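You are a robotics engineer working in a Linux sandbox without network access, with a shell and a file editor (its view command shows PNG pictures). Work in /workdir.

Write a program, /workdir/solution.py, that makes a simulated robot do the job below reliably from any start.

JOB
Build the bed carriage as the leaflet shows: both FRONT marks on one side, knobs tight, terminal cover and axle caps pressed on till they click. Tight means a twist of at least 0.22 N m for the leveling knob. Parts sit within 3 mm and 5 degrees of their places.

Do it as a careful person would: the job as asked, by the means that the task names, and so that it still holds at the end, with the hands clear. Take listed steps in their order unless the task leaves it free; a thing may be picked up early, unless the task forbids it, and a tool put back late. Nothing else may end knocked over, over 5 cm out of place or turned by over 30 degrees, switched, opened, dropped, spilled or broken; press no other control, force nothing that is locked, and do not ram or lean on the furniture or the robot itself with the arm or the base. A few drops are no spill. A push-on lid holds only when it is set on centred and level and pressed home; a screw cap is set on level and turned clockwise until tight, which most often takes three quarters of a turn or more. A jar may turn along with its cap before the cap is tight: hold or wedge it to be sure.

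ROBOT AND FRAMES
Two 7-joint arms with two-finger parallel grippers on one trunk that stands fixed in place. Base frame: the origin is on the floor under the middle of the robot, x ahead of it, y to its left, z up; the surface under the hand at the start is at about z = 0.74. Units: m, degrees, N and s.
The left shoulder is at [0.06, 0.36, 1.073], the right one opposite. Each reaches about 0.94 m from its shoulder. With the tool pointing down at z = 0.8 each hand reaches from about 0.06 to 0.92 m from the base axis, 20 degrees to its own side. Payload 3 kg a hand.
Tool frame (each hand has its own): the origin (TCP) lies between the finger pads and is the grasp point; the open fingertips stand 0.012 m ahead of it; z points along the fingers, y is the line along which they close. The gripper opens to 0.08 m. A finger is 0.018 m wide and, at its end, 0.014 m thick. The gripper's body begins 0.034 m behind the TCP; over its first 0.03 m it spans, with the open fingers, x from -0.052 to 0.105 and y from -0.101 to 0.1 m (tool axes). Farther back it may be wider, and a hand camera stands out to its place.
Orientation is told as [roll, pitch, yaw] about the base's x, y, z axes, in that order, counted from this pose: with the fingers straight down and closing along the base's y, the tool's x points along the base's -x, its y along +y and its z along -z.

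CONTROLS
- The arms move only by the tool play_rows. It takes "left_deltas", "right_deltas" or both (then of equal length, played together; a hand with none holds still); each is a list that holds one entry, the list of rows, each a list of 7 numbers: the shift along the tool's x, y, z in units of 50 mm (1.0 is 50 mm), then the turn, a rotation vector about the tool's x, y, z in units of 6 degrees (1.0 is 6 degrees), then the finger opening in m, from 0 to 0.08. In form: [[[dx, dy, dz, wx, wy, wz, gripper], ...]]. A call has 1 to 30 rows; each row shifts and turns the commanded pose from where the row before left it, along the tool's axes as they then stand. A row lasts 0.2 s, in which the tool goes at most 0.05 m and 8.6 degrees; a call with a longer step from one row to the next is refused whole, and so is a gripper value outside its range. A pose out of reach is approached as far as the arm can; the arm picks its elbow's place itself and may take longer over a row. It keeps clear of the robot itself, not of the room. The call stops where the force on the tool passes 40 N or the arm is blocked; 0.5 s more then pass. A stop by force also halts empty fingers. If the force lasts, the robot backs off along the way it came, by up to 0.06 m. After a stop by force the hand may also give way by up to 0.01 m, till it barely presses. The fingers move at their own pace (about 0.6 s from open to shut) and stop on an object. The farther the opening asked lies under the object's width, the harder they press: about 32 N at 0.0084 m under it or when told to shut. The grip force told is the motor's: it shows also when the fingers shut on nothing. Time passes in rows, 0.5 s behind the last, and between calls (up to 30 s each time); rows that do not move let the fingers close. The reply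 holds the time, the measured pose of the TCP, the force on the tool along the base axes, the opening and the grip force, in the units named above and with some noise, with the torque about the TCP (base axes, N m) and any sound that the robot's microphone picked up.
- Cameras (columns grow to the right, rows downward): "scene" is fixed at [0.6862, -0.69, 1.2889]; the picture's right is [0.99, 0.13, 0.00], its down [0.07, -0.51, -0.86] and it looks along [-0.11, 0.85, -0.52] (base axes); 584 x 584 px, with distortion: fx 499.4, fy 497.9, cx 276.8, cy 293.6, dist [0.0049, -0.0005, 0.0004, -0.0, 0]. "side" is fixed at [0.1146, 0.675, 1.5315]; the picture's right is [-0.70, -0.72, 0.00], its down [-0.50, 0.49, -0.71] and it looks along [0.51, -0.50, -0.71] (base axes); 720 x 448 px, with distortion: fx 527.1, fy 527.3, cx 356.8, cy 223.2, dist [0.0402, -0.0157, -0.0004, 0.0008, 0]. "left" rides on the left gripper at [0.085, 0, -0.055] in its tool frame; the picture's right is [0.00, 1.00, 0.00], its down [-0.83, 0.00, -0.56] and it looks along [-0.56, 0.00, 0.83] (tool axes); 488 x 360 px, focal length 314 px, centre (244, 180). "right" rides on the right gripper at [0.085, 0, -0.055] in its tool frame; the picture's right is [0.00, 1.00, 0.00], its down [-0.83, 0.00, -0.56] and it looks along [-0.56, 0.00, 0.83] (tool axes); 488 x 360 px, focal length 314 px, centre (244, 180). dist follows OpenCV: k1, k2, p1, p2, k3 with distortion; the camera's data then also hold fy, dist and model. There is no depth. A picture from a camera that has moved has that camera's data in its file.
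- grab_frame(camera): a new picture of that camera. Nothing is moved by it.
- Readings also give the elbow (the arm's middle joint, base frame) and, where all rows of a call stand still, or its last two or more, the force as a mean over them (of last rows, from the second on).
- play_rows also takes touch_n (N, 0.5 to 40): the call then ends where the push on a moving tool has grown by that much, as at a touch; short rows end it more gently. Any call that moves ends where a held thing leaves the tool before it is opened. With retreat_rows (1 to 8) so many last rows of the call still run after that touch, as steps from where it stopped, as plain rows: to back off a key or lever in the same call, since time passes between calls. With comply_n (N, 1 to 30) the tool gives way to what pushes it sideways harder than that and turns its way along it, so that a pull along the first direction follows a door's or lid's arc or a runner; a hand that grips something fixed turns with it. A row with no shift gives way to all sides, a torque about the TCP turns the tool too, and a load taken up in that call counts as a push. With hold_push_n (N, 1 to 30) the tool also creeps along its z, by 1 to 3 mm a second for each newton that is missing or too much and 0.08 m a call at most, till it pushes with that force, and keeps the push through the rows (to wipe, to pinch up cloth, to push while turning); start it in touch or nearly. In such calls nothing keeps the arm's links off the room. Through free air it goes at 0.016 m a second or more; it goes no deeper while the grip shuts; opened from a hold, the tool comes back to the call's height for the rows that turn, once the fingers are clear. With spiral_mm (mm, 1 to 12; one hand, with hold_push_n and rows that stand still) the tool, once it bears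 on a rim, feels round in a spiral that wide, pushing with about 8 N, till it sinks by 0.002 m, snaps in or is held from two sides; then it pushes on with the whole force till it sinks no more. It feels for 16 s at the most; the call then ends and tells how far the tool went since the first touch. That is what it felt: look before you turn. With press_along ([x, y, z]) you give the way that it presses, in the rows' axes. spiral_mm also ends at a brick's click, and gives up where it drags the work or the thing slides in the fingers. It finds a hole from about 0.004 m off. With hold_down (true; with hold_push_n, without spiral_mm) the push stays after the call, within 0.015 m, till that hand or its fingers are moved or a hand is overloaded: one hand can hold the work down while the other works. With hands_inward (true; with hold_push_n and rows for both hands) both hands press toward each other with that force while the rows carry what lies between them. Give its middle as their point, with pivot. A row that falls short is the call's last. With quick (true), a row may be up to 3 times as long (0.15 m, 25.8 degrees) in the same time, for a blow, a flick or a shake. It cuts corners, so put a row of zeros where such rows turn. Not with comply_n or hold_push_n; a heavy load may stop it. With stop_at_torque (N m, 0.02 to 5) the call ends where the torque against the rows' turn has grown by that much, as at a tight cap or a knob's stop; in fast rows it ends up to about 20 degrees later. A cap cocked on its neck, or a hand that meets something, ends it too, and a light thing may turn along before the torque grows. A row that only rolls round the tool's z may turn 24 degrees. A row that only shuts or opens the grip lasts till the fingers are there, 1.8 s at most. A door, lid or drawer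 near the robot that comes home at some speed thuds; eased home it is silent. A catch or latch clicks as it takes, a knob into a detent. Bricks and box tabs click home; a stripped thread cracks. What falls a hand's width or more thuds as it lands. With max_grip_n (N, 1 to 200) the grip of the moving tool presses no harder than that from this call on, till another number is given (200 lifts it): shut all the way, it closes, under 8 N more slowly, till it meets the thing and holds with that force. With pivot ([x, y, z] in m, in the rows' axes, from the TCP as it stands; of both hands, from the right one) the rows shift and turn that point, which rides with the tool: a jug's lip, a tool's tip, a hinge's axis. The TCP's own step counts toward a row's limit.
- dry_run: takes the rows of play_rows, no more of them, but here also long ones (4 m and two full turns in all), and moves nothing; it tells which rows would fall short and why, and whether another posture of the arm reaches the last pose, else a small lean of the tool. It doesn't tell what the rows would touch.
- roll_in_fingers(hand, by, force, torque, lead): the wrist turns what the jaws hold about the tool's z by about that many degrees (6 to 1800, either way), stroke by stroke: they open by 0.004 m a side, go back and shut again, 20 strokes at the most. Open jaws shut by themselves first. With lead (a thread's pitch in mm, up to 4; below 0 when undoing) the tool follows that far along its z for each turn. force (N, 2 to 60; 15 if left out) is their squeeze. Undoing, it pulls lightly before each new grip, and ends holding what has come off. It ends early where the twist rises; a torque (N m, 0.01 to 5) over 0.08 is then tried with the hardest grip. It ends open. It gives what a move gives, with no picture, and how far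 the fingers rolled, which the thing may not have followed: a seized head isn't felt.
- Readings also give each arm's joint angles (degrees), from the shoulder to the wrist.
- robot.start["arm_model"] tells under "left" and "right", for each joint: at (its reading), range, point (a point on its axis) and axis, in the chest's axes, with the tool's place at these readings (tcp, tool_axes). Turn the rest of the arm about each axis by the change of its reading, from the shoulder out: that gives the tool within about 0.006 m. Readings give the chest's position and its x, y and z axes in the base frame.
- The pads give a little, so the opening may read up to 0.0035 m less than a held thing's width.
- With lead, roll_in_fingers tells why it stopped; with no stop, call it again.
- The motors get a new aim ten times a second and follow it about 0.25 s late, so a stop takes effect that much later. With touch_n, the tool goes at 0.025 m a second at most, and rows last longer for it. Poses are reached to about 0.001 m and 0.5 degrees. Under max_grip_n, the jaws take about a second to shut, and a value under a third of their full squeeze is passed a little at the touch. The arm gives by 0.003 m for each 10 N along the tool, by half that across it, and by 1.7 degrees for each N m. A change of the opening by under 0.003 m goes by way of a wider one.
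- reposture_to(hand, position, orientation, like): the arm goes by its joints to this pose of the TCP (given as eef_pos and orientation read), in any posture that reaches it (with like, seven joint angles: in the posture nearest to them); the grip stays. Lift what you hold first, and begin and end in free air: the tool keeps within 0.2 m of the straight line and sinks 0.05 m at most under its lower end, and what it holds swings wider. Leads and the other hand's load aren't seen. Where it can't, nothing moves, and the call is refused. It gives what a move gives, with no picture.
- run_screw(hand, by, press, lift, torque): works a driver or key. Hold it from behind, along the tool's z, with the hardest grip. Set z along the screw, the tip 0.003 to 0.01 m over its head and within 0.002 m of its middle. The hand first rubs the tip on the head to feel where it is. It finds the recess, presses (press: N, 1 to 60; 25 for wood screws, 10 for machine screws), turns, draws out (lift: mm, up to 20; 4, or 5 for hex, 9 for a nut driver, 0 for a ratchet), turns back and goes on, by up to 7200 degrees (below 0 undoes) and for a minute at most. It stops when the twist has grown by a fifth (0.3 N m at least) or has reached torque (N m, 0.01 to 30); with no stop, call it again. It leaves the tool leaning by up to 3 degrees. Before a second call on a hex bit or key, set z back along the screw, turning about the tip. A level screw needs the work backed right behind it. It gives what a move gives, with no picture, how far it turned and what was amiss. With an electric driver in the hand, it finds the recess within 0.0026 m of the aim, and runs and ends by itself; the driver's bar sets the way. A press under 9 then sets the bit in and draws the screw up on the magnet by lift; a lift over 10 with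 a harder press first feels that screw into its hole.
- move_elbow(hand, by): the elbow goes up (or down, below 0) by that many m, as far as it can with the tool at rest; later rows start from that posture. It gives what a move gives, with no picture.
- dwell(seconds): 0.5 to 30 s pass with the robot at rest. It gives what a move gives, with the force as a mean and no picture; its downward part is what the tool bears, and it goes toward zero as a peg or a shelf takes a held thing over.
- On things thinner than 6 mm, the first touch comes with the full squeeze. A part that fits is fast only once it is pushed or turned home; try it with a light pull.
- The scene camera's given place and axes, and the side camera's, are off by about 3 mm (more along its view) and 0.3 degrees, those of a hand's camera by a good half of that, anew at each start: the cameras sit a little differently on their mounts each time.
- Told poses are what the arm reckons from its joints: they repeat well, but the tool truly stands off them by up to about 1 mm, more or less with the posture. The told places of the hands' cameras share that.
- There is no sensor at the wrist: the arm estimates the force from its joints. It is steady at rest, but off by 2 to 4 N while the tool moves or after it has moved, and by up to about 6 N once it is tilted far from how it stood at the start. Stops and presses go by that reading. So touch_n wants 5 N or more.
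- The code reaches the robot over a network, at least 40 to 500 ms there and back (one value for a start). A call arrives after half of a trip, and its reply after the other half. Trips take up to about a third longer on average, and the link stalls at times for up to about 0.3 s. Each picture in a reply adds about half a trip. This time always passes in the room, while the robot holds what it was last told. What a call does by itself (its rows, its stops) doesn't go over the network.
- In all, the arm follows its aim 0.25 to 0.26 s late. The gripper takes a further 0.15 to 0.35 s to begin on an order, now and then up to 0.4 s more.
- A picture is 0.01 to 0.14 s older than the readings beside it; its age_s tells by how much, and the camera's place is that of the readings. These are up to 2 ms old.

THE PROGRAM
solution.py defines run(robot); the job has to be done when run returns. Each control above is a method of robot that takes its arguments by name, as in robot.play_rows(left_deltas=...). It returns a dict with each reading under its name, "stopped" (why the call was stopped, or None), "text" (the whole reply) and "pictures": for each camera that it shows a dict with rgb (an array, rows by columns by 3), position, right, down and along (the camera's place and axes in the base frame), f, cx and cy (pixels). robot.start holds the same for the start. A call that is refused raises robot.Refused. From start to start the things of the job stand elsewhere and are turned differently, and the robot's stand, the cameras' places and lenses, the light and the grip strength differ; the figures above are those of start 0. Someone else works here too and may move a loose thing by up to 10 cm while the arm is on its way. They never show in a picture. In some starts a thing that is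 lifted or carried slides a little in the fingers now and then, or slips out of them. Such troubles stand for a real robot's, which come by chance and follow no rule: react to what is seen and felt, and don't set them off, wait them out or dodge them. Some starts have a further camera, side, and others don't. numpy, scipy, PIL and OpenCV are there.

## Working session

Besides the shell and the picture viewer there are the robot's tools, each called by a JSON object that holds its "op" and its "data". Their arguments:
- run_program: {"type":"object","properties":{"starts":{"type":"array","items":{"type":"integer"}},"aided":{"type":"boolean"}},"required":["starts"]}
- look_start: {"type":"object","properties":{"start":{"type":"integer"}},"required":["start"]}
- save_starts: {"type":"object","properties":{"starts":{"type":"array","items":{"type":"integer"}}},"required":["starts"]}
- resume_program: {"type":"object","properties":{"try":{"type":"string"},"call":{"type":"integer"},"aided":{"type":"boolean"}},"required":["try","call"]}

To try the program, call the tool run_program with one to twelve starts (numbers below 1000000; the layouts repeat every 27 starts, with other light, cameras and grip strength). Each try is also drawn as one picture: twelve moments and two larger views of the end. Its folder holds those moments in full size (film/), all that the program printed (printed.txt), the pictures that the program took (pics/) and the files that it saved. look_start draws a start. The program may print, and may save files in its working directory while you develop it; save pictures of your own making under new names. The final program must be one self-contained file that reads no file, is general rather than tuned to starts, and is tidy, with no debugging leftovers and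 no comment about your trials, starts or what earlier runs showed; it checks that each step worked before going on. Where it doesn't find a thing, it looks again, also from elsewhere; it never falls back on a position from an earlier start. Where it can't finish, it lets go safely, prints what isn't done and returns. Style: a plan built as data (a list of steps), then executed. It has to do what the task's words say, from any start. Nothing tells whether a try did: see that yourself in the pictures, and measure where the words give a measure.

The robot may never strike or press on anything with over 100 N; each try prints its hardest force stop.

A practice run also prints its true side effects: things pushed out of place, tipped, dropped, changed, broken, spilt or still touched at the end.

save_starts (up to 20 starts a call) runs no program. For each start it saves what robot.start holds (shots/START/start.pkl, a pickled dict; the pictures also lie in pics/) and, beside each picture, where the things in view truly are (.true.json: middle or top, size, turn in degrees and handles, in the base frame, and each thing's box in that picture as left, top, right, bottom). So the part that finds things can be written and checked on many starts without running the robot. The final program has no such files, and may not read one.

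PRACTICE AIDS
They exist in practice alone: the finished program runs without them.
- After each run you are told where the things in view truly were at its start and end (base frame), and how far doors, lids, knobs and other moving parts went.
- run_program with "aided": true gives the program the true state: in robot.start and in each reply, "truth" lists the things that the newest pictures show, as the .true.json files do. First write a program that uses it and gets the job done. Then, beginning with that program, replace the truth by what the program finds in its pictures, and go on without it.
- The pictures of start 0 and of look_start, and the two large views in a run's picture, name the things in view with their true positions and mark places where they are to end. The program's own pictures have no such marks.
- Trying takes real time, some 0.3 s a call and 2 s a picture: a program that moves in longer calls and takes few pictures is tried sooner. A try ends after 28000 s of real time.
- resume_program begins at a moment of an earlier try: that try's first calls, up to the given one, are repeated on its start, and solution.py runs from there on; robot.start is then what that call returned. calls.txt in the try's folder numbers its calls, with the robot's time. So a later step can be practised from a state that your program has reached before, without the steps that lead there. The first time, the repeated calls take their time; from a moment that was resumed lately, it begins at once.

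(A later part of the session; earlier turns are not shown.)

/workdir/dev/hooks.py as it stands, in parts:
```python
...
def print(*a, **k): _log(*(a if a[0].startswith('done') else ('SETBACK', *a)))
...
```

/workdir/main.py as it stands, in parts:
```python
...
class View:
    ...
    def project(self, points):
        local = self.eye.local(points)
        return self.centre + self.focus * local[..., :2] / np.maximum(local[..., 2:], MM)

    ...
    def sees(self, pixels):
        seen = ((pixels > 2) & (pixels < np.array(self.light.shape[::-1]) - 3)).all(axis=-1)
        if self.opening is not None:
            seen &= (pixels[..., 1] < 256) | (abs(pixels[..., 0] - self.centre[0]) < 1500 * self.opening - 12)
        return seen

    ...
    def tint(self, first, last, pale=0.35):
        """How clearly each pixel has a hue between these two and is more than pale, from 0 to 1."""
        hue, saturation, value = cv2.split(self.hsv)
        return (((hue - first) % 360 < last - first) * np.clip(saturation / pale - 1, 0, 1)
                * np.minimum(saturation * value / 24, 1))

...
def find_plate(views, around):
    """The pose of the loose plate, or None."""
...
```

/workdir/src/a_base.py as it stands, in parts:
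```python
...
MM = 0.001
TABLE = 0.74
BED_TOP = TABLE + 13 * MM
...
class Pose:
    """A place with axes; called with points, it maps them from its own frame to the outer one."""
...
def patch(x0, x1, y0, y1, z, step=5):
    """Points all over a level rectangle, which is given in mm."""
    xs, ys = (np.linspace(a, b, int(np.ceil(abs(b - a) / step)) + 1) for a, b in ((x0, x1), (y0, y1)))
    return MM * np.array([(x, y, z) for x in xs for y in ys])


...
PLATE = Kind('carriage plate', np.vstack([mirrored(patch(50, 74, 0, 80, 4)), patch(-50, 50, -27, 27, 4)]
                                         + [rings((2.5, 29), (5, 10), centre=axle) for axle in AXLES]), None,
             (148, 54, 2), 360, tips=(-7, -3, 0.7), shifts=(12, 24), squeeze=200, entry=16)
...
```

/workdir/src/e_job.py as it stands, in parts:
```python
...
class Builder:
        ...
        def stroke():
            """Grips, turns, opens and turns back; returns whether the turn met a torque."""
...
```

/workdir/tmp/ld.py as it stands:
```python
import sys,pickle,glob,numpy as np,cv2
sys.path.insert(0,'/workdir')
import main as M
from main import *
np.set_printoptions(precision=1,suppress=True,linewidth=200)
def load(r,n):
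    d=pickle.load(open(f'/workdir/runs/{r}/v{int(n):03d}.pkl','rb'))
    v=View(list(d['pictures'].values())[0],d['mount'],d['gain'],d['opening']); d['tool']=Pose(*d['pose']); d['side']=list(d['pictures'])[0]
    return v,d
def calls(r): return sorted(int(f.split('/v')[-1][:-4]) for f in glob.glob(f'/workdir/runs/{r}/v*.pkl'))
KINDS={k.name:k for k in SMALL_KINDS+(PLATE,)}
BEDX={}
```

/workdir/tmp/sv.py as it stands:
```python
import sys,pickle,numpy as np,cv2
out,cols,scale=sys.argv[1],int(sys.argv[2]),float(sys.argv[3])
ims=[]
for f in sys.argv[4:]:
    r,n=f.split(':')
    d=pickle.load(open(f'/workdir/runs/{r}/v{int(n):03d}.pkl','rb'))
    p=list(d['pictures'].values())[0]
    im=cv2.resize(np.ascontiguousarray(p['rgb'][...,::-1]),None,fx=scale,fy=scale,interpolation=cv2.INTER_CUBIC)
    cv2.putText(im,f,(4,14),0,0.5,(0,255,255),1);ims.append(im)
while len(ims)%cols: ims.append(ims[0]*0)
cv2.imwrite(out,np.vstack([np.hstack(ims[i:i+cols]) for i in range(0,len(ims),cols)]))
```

```bash
cd /workdir
cat > tmp/q1.py <<'E'
import sys
from ld import *
r='018_start47'
vs=[load(r,n)[0] for n in (79,81,83,86,88,90)]
bed=Pose([.7593,.0103,.753])
p=find_plate(vs,bed.at); print(p.at*1e3, p.axes[:,2]*100, np.degrees(np.arctan2(p.axes[1,0],p.axes[0,0])))
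print((p(PLATE.solid)[:,2].min()-TABLE)*1e3,(p(patch(-74,74,-80,80,0))[:,2].min()-TABLE)*1e3,(p(patch(-74,74,-80,80,0))[:,2].max()-TABLE)*1e3)
E
cd tmp && python3 q1.py; python3 sv.py a.png 2 1.2 018_start47:79 018_start47:81 018_start41:87 018_start41:85; grep -vE "^\[[0-9]+ c[0-9]+\]      [lr] " ../runs/018_start41/log.txt | cut -c1-250 | sed -n '14,60p'
```

```text
[721.2 511.5 738.7] [ 3.2  0.4 99.9] -102.46944546033153
-0.5566555485807534 -4.554534308097602 1.9785438362539542
[102 c55]   INSPECTED silicone spacer [569.7 468.  749. ] -> [569.4 467.3 749. ] tilt 0 err [ 0.4 -0.7  0. ] tilt 0 yaw 75.0 foot 0.74
[116 c60]   picked silicone spacer left  lean -0>-0 yaw 15>-15 cost 2.0 held [ 0.3 -0.  12.6] [569.5 467.2 740. ] err [ 0.5 -0.8  0. ] tilt 0 yaw 75.0 foot 0.74 o 0.0155 False
[118 c61] SETBACK mount the silicone spacer at (62, 68): LET FALL silicone spacer at [583.9 425.8 835. ]
[123 c65]    TRUTH new silicone spacer [0.597, 0.414, 0.752] tilt 90
[133 c72]   UNWOUND left [17.3, 15.9, -32.9, 111.5, 10.5, 56.0, -20.7] -> [-12.6, 13.2, -0.9, 112.2, -0.1, 54.6, -13.5] 3.4
[142 c78] stock plate (646,405) | spacer (517,603) (691,501) (464,194) (598,415!) +3? | knob (455,-65) (540,-54) (560,-118) (529,-201) | wheel (670,267) (638,-212) (756,-107) | cap (684,-119) (785,-13) (809,-164)
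[150 c81]   UNWOUND right [1.7, 13.5, -16.0, 112.3, 4.9, 54.6, -16.9] -> [-12.4, 13.4, -1.1, 111.8, 0.4, 55.0, -13.9] 3.5
[165 c87]   INSPECTED silicone spacer [597.8 414.5 749. ] -> [597.1 412.5 752.5] tilt 90 err [ 0.1 -1.5  0.5] tilt 90 yaw 156.0 foot 0.744
[177 c92]   picked silicone spacer left  lean -0>-0 yaw 30>-15 cost 2.1 held [ 0.   0.  12.8] [516.6 601.6 740. ] err [ 0.6 -0.4  0. ] tilt 0 yaw 102.0 foot 0.74 o 0.0155 False
[183 c95]   bed local [609.7 109.  753. ] -0.08 0.78 load err [-0.6 -0.8 -0.5] tilt 0 yaw 56.0 foot 0.8
[189 c96]   on at [-0.3  0.8 -0.1] click False
[192 c99]   bed local [609.6 109.  753. ] -0.1 0.82 
[192 c99]   seated True [81.  3.] err [-0.3 -1.1  0. ] tilt 0 yaw 56.0 foot 0.753
[192 c99] done: mount the silicone spacer at (62, 68)
[204 c104]   picked silicone spacer left  lean -0>-0 yaw 45>-30 cost 2.2 held [ 0.3 -0.  13.2] [690.9 500.4 740. ] err [-0.1 -0.6  0. ] tilt 0 yaw -53.0 foot 0.74 o 0.0155 False
[210 c107]   bed local [609.9 109.1 753. ] -0.13 0.82 load err [-0.9 -0.5 -0.2] tilt 0 yaw -128.0 foot 0.8
[218 c109]   on at [-0.5  0.8 -1. ] click False
[221 c112]   bed local [610.1 109.1 753. ] -0.15 0.84 
[221 c112]   seated True [79.6  3.7] err [-0. -1.  0.] tilt 0 yaw -129.0 foot 0.753
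[221 c112] done: mount the silicone spacer at (62, -68)
[233 c117]   picked silicone spacer left  lean -0>-0 yaw -30>-30 cost 2.1 held [ 0.4  0.  13.1] [464.2 192.5 740. ] err [ 0.2 -1.5  0. ] tilt 0 yaw -33.0 foot 0.74 o 0.0155 False
[237 c120]   bed local [610.2 108.6 753. ] -0.11 0.84 load err [ 0.  -0.1  0.3] tilt 1 yaw -33.0 foot 0.798
[243 c121]   on at [-0.2  0.4  0.1] click False
[246 c124]   bed local [610.1 108.7 753. ] -0.09 0.88 
[246 c124]   seated True [80.2  6.4] err [-0.1 -0.2  0. ] tilt 0 yaw -33.0 foot 0.753
[246 c124] done: mount the silicone spacer at (-62, -68)
[268 c133]   UNWOUND left [2.4, 13.9, -16.9, 111.8, 4.8, 55.1, -16.7] -> [-12.7, 13.2, -0.7, 112.0, 0.1, 55.0, -13.4] 3.8
[276 c139] stock plate (646,406) | spacer (593,404) | knob (455,-65) (540,-54) (560,-118) (529,-201) | wheel (670,267) (638,-212) (756,-107) | cap (684,-119) (785,-13) (809,-164)
[302 c152] stock plate (646,406) | spacer (593,404) | knob (455,-65) (539,-54) (560,-118) (529,-201) | wheel (669,267) (637,-212) (755,-107) | cap (684,-119) (784,-13) (807,-164)
[330 c165] stock plate (647,406) | spacer (593,404) | knob (455,-65) (539,-54) (560,-118) (529,-201) | wheel (669,267) (637,-212) (755,-107) | cap (684,-119) (784,-13) (807,-164)
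[330 c165] SETBACK mount the silicone spacer at (-62, 68): no silicone spacer was found that can be taken
[353 c174]    OFF AIM 2 right [ 0.3 -1.  -1. ] 0.3 [ 645.1 -500.4  999.6] [ 0. -0. -0.] 0.531
[362 c180] stock plate (647,405) | spacer (593,404) | knob (455,-65) (539,-54) (560,-118) (529,-201) | wheel (669,267) (637,-212) (755,-107) | cap (684,-119) (784,-13) (807,-164)
[392 c193] stock plate (646,406) | spacer (593,404) | knob (455,-65) (539,-54) (560,-118) (529,-201) | wheel (669,267) (637,-212) (755,-107) | cap (684,-119) (784,-13) (807,-164)
[419 c206] stock plate (646,406) | spacer (593,404) | knob (455,-65) (539,-53) (560,-118) (528,-201) | wheel (669,267) (636,-213) (755,-107) | cap (684,-119) (784,-13) (807,-164)
[447 c219] stock plate (647,406) | spacer (593,404) | knob (455,-65) (539,-53) (560,-118) (528,-201) | wheel (669,267) (636,-213) (755,-107) | cap (684,-119) (784,-13) (807,-164)
[447 c219] SETBACK mount the silicone spacer at (-62, 68): no silicone spacer was found that can be taken
[475 c233] stock plate (647,406) | spacer (593,404) | knob (455,-65) (539,-53) (560,-118) (528,-201) | wheel (669,267) (636,-213) (755,-107) | cap (684,-119) (784,-13) (807,-164)
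[505 c246] stock plate (646,405) | spacer (593,404) | knob (455,-65) (539,-53) (560,-118) (528,-201) | wheel (669,267) (636,-213) (755,-107) | cap (684,-119) (784,-13) (807,-164)
[532 c259] stock plate (646,406) | spacer (593,404) | knob (455,-65) (539,-54) (560,-118) (528,-201) | wheel (669,267) (636,-213) (754,-107) | cap (684,-119) (784,-13) (807,-164)
[555 c268]   UNWOUND left [5.1, 13.9, -19.7, 112.0, 5.7, 55.1, -17.3] -> [-12.7, 13.3, -0.9, 111.9, 0.2, 55.0, -13.6] 2.9
[564 c274] stock plate (647,406) | spacer (593,404) | knob (455,-65) (539,-54) (560,-118) (528,-201) | wheel (669,267) (636,-213) (754,-107) | cap (684,-119) (784,-13) (807,-164)
[564 c274] SETBACK mount the silicone spacer at (-62, 68): no silicone spacer was found that can be taken
[586 c283]    OFF AIM 2 right [-0.5 -1.1 -0.6] 0.1 [ 644.8 -500.5  999.8] [ 0. -0. -0.] 0.531
[594 c289] stock plate (646,406) | spacer (593,404) | knob (455,-65) (539,-54) (560,-118) (528,-201) | wheel (669,267) (636,-213) (754,-107) | cap (684,-119) (784,-13) (807,-164)
[618 c298]    OFF AIM 2 right [ 0.1 -0.2  0. ] 0.4 [ 514.3   78.7 1044.1] [ 0. 10.  0.] 0.6
[623 c303] stock plate (646,406) | spacer (593,404) | knob (455,-65) (539,-54) (560,-118) (528,-201) | wheel (669,267) (636,-213) (754,-107) | cap (684,-119) (784,-13) (807,-164)
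```

View /workdir/tmp/a.png

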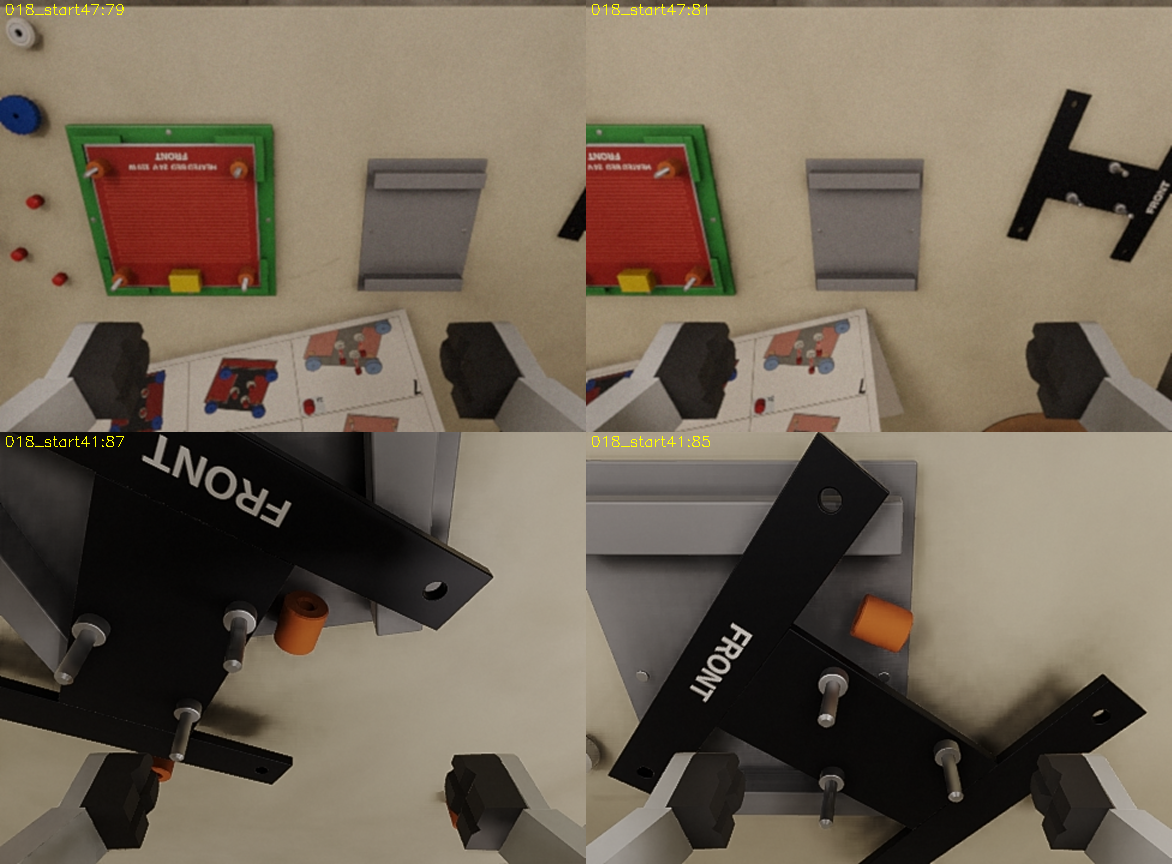

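```bash
cd /workdir && for s in 44 46 50; do grep -E "CAP LET|SWEEP|LOOKS|LOW|FAR|UNWOUND|JOINTS" runs/018_start$s/log.txt | tail -11 | cut -c1-170; ls runs/018_start$s/v*.pkl | tail -12 | sed 's/.*v//; s/.pkl//' | tr '\n' ' '; echo; done
```

```text
[505 c307]   UNWOUND right [8.9, 14.5, -23.7, 112.1, 7.1, 54.7, -18.4] -> [-12.5, 13.2, -0.9, 112.1, 0.0, 54.5, -13.2] 2.3
[545 c328] CAP LET FALL (8.140256640391819, 63.329737573639754)
[559 c336] CAP LET FALL (22.589331210338003, -49.17564634777339)
[577 c345] CAP LET FALL (-58, -11.186840683114463)
[577 c345] SWEEP
[590 c358] LOOKS (0, 54, 0)
[601 c364] LOOKS (0, -54, 0)
[619 c372] LOW [51.6, -40.1, -59.4, 149.9, -39.9, 60.1, 22.0]
[621 c373]    JOINTS left [135.6, -40.0, -120.9, 102.2, -38.9, 61.2, 29.1] [699.8 298.8 950.7] [0.0, 0.2, 0.1] [0.278, 0.474, 1.2879]
[621 c373] FAR [135.6, -40.0, -120.9, 102.2, -38.9, 61.2, 29.1]
[628 c376]   UNWOUND left [105.6, -30.9, -111.5, 110.5, -32.8, 61.5, 8.2] -> [-12.8, 13.2, -0.7, 112.2, 0.4, 54.4, -13.7] 6.2
347 349 351 354 356 358 360 362 364 366 368 370 
[739 c405] CAP LET FALL (33.814223157986035, 49.96692693151775)
[754 c413] CAP LET FALL (-19.27214318523001, -50.33279311766447)
[771 c421] CAP LET FALL (-58, 21.579542027440098)
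[771 c421] SWEEP
[781 c430]   UNWOUND right [18.8, 16.0, -34.5, 111.8, 11.2, 55.5, -21.2] -> [-13.0, 13.1, -0.4, 112.2, -0.2, 54.6, -13.4] 2.8
[789 c436] LOOKS (0, 54, 0)
[806 c443] LOOKS (0, -54, 0)
[813 c446]   UNWOUND right [8.9, 14.4, -23.7, 111.9, 6.7, 55.0, -17.8] -> [-12.8, 13.4, -0.7, 111.8, 0.3, 55.1, -13.5] 2.5
[834 c454] LOW [45.4, -34.9, -53.8, 150.6, -33.7, 56.6, 17.2]
[837 c455] FAR [49.9, 35.0, -51.7, 103.1, 32.3, 58.0, -14.6]
[843 c458]   UNWOUND left [42.3, 25.5, -61.4, 110.9, 26.1, 59.2, -30.7] -> [-13.1, 13.3, -0.3, 112.0, -0.1, 54.9, -13.3] 3.5
423 425 427 432 434 436 439 441 443 448 450 452 
[765 c370] CAP LET FALL (9.952772755916342, -42.36471898751839)
[781 c378] CAP LET FALL (-58, -12.062277165134)
[781 c378] SWEEP
[794 c387]   UNWOUND right [0.9, 13.3, -15.1, 112.5, 4.2, 54.5, -16.0] -> [-12.5, 13.0, -0.9, 112.4, 0.3, 54.5, -13.3] 3.5
[802 c393] LOOKS (0, 54, 0)
[819 c399] LOOKS (0, -54, 0)
[826 c402]   UNWOUND left [28.1, 18.3, -44.8, 111.7, 15.9, 56.1, -24.2] -> [-12.5, 13.2, -1.1, 112.2, 0.1, 54.7, -13.4] 3.4
[849 c411]   UNWOUND right [10.5, 14.5, -25.5, 112.1, 7.8, 55.0, -18.7] -> [-12.5, 13.3, -1.0, 112.0, 0.6, 54.7, -13.6] 3.1
[854 c413] LOW [-57.6, -31.1, 49.0, 150.8, 28.6, 54.5, -30.4]
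[857 c414] FAR [-40.2, 35.1, 52.5, 103.5, -32.7, 57.7, 25.5]
[863 c417]   UNWOUND left [-68.0, 23.9, 59.7, 111.4, -24.3, 58.2, 2.7] -> [-13.1, 13.3, -0.4, 111.9, 0.2, 55.0, -13.6] 4.4
380 382 384 389 391 393 395 397 399 404 406 408 
```

```bash
cd /workdir/tmp && python3 sv.py a.png 3 1.0 018_start44:347 018_start44:360 018_start44:366 018_start46:434 018_start46:441 018_start46:450 018_start50:380 018_start50:397 018_start50:406
```

```text
(no output)
```

View /workdir/tmp/a.png

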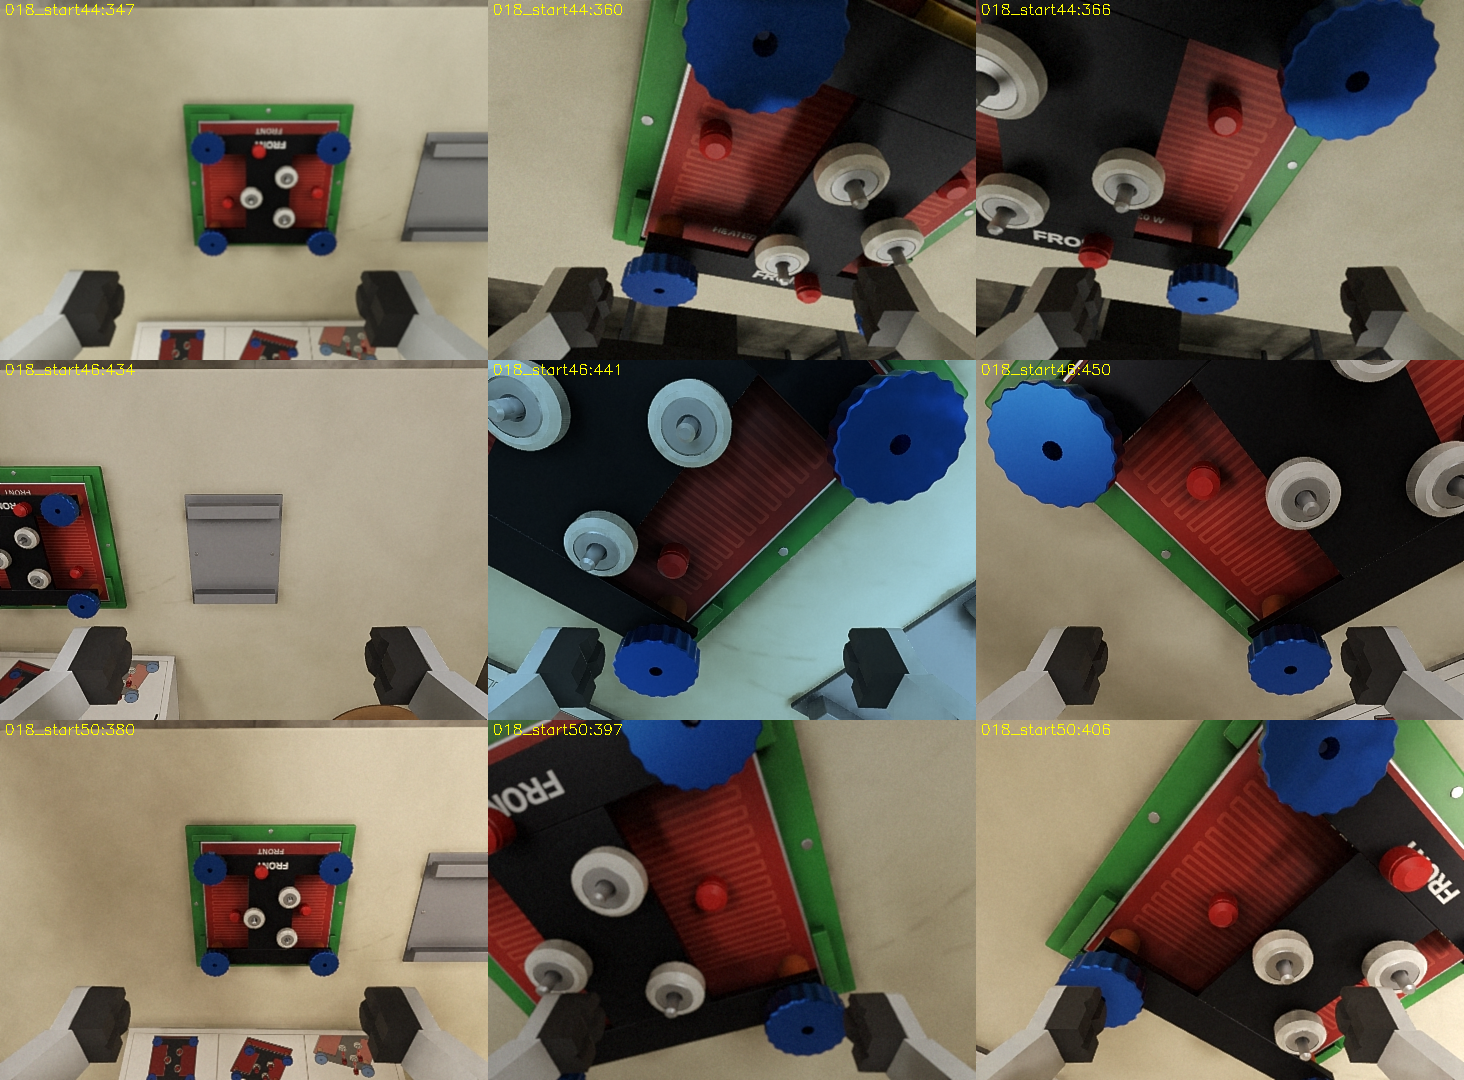

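```bash
cd /workdir/tmp && cat > q2.py <<'E'
from ld import *
L=[('018_start44',(347,360,366)),('018_start46',(434,441,450)),('018_start50',(380,397,406))]
rows=[]
for r,ns in L:
    for n in ns:
        v,d=load(r,n)
        rgb=cv2.GaussianBlur(v.rgb,(0,0),1.0); R,G,B=cv2.split(rgb)
        red=v.tint(-25,16)>.5
        caps=[t for t in d['truth'] if t['name']=='axle cap' and t['centre'][2]<.77]
        out=[]
        for t in caps:
            p=v.project(np.array(t['centre']))
            if not v.sees(p): continue
            rad=0.006*v.focus/np.linalg.norm(v.eye.at-t['centre'])
            yy,xx=np.mgrid[:360,:488]; dd=np.hypot(xx-p[0],yy-p[1])
            a=(dd<rad)&red; b=(dd>1.8*rad)&(dd<3.5*rad)&red
            if a.sum()<5: continue
            f=lambda m:np.array([np.median(R[m]),100*np.median((G/R)[m]),100*np.median((B/R)[m]),100*np.median(((G-B)/R)[m]),100*np.std(((G-B)/R)[m])])
            print(r,n,f(a),f(b))
        f1=np.clip(((G-B)/(R+1)+.1)/.25,0,1)*red; f2=np.clip((G/(R+1))/.5,0,1)*red
        rows.append((f1,f2))
im=np.vstack([np.hstack([rows[3*i+j][0] for j in range(3)]) for i in range(3)])
cv2.imwrite('a.png',np.uint8(255*im))
im=np.vstack([np.hstack([rows[3*i+j][1] for j in range(3)]) for i in range(3)])
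cv2.imwrite('b.png',np.uint8(255*im))
E
python3 q2.py
```

```text
018_start44 347 [154.4  23.4  21.1   2.1   0.8] [112.3  29.9  24.5   5.4   0.7]
018_start44 347 [139.7  21.2  18.8   2.1   0.5] [107.2  29.4  23.6   5.7   0.5]
018_start44 360 [111.7  21.6  19.7   1.7   1.7] [121.8  41.5  39.2   2.1   1.6]
018_start44 360 [77.2 26.8 25.9  1.4  1.7] [141.8  46.4  45.3   1.4   1. ]
018_start44 366 [73.1 17.5 14.2  2.8  1.6] [117.6  45.8  43.9   2.1   1.3]
018_start46 434 [133.   22.5  21.9   0.6   0.5] [69.1 28.4 24.1  4.1  1. ]
018_start46 441 [89.2 20.3 19.4  1.2  0.8] [55.4 35.4 31.9  3.   2.8]
018_start46 450 [132.8  21.7  20.3   1.4   0.8] [91.  31.5 27.7  3.7  1.2]
018_start50 380 [156.8  22.6  19.5   2.8   0.9] [124.4  30.6  25.2   5.4   1.1]
018_start50 380 [113.7  21.3  17.6   3.    1.4] [93.  27.7 21.8  6.   1.2]
018_start50 397 [134.6  18.4  15.3   2.9   0.9] [93.6 26.  20.   6.2  1.1]
018_start50 406 [138.4  21.6  18.6   3.    0.8] [72.9 30.2 23.4  6.5  1.5]
```

View /workdir/tmp/a.png

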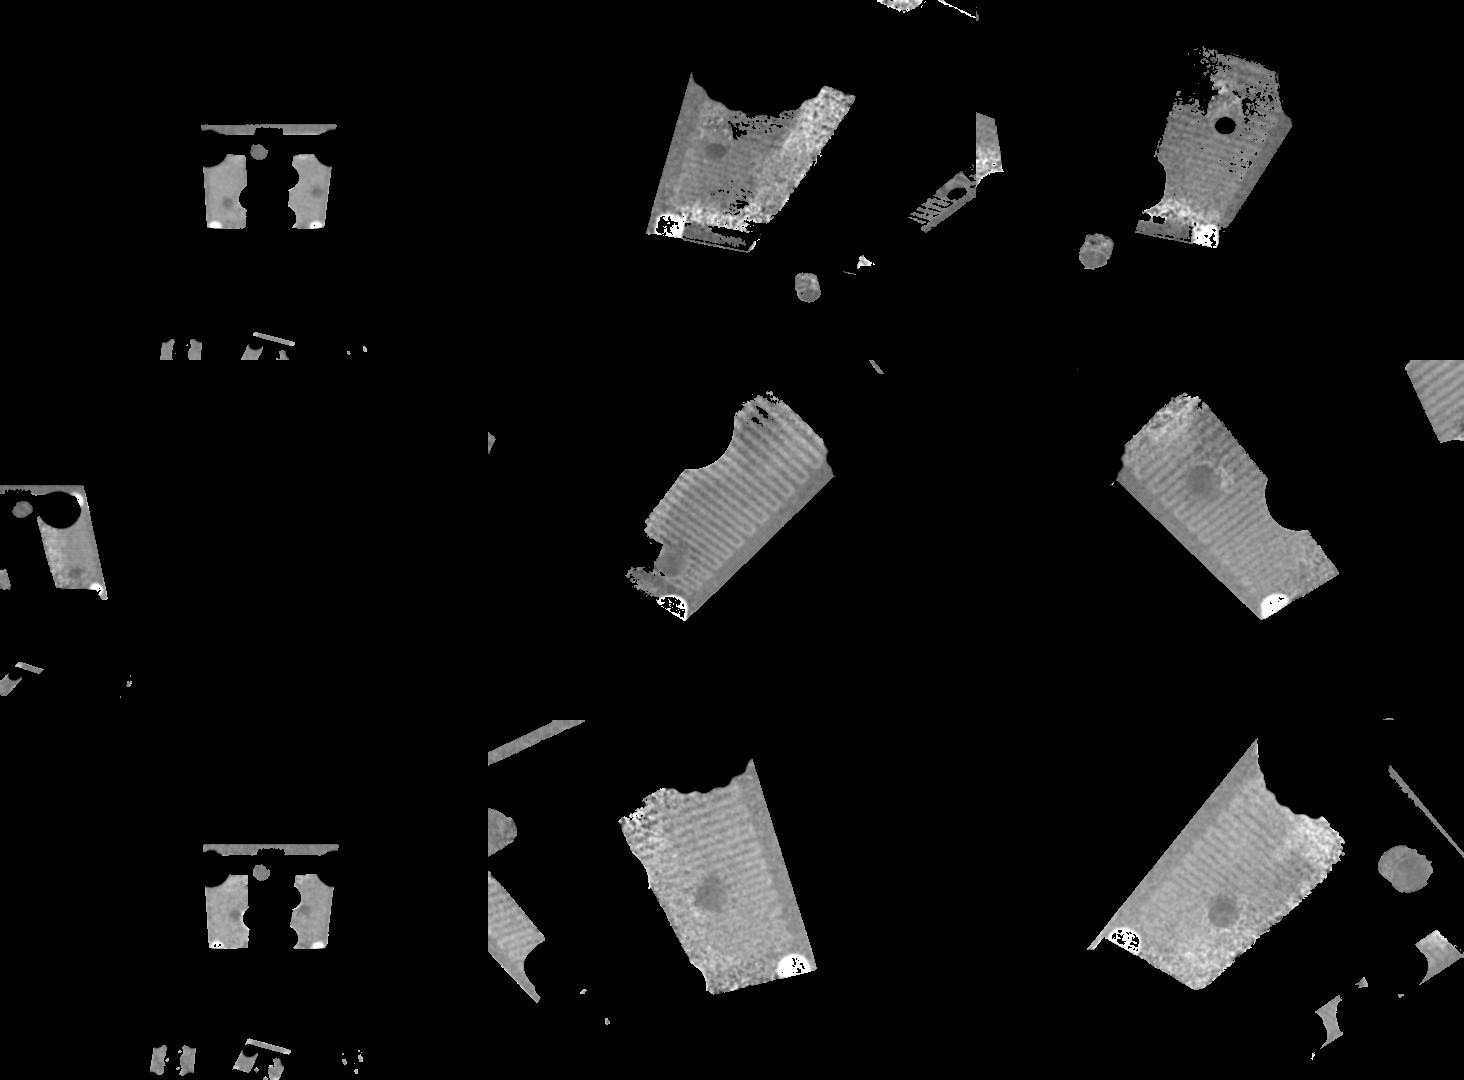

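View /workdir/tmp/b.png

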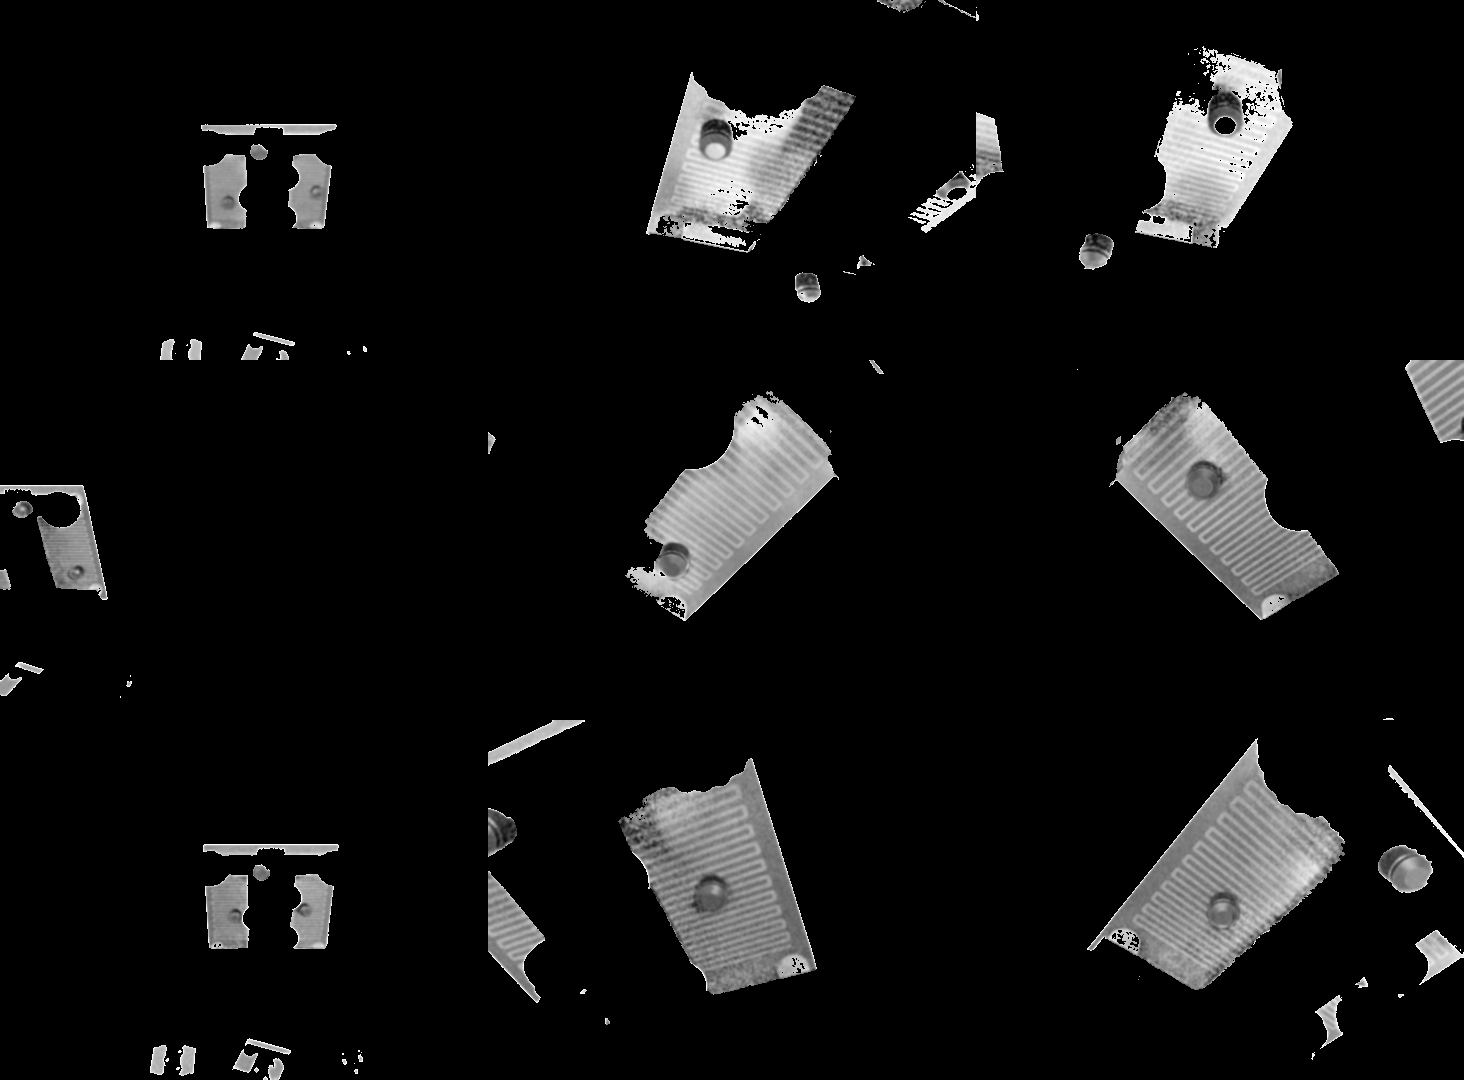

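```bash
cd /workdir/tmp && cat > q2.py <<'E'
from ld import *
L=[('018_start44',(347,360,366),(.66,.11)),('018_start46',(434,441,450),(.61,-.04)),('018_start50',(380,397,406),(.611,.06))]
rows=[]
for r,ns,b in L:
    bed=Pose([*b,BED_TOP])
    for n in ns:
        v,d=load(r,n)
        sc=MM*v.focus/np.linalg.norm(v.eye.at-bed.at)
        R,G,B=cv2.split(cv2.GaussianBlur(v.rgb,(0,0),1.0*sc))
        red=np.float32(v.tint(-25,16,.25)>.5)
        f=np.clip(R-2*G,0,None)*red
        w=int(36*sc)|1
        ref=cv2.blur(f,(w,w))/(cv2.blur(red,(w,w))+.05)
        g=np.clip((f-1.25*ref-4)/16+.5,0,1)*red
        rows.append((f/100,g))
im=np.vstack([np.hstack([rows[3*i+j][1] for j in range(3)]) for i in range(3)])
cv2.imwrite('a.png',np.uint8(255*np.clip(im,0,1)))
E
python3 q2.py
```

```text
(no output)
```

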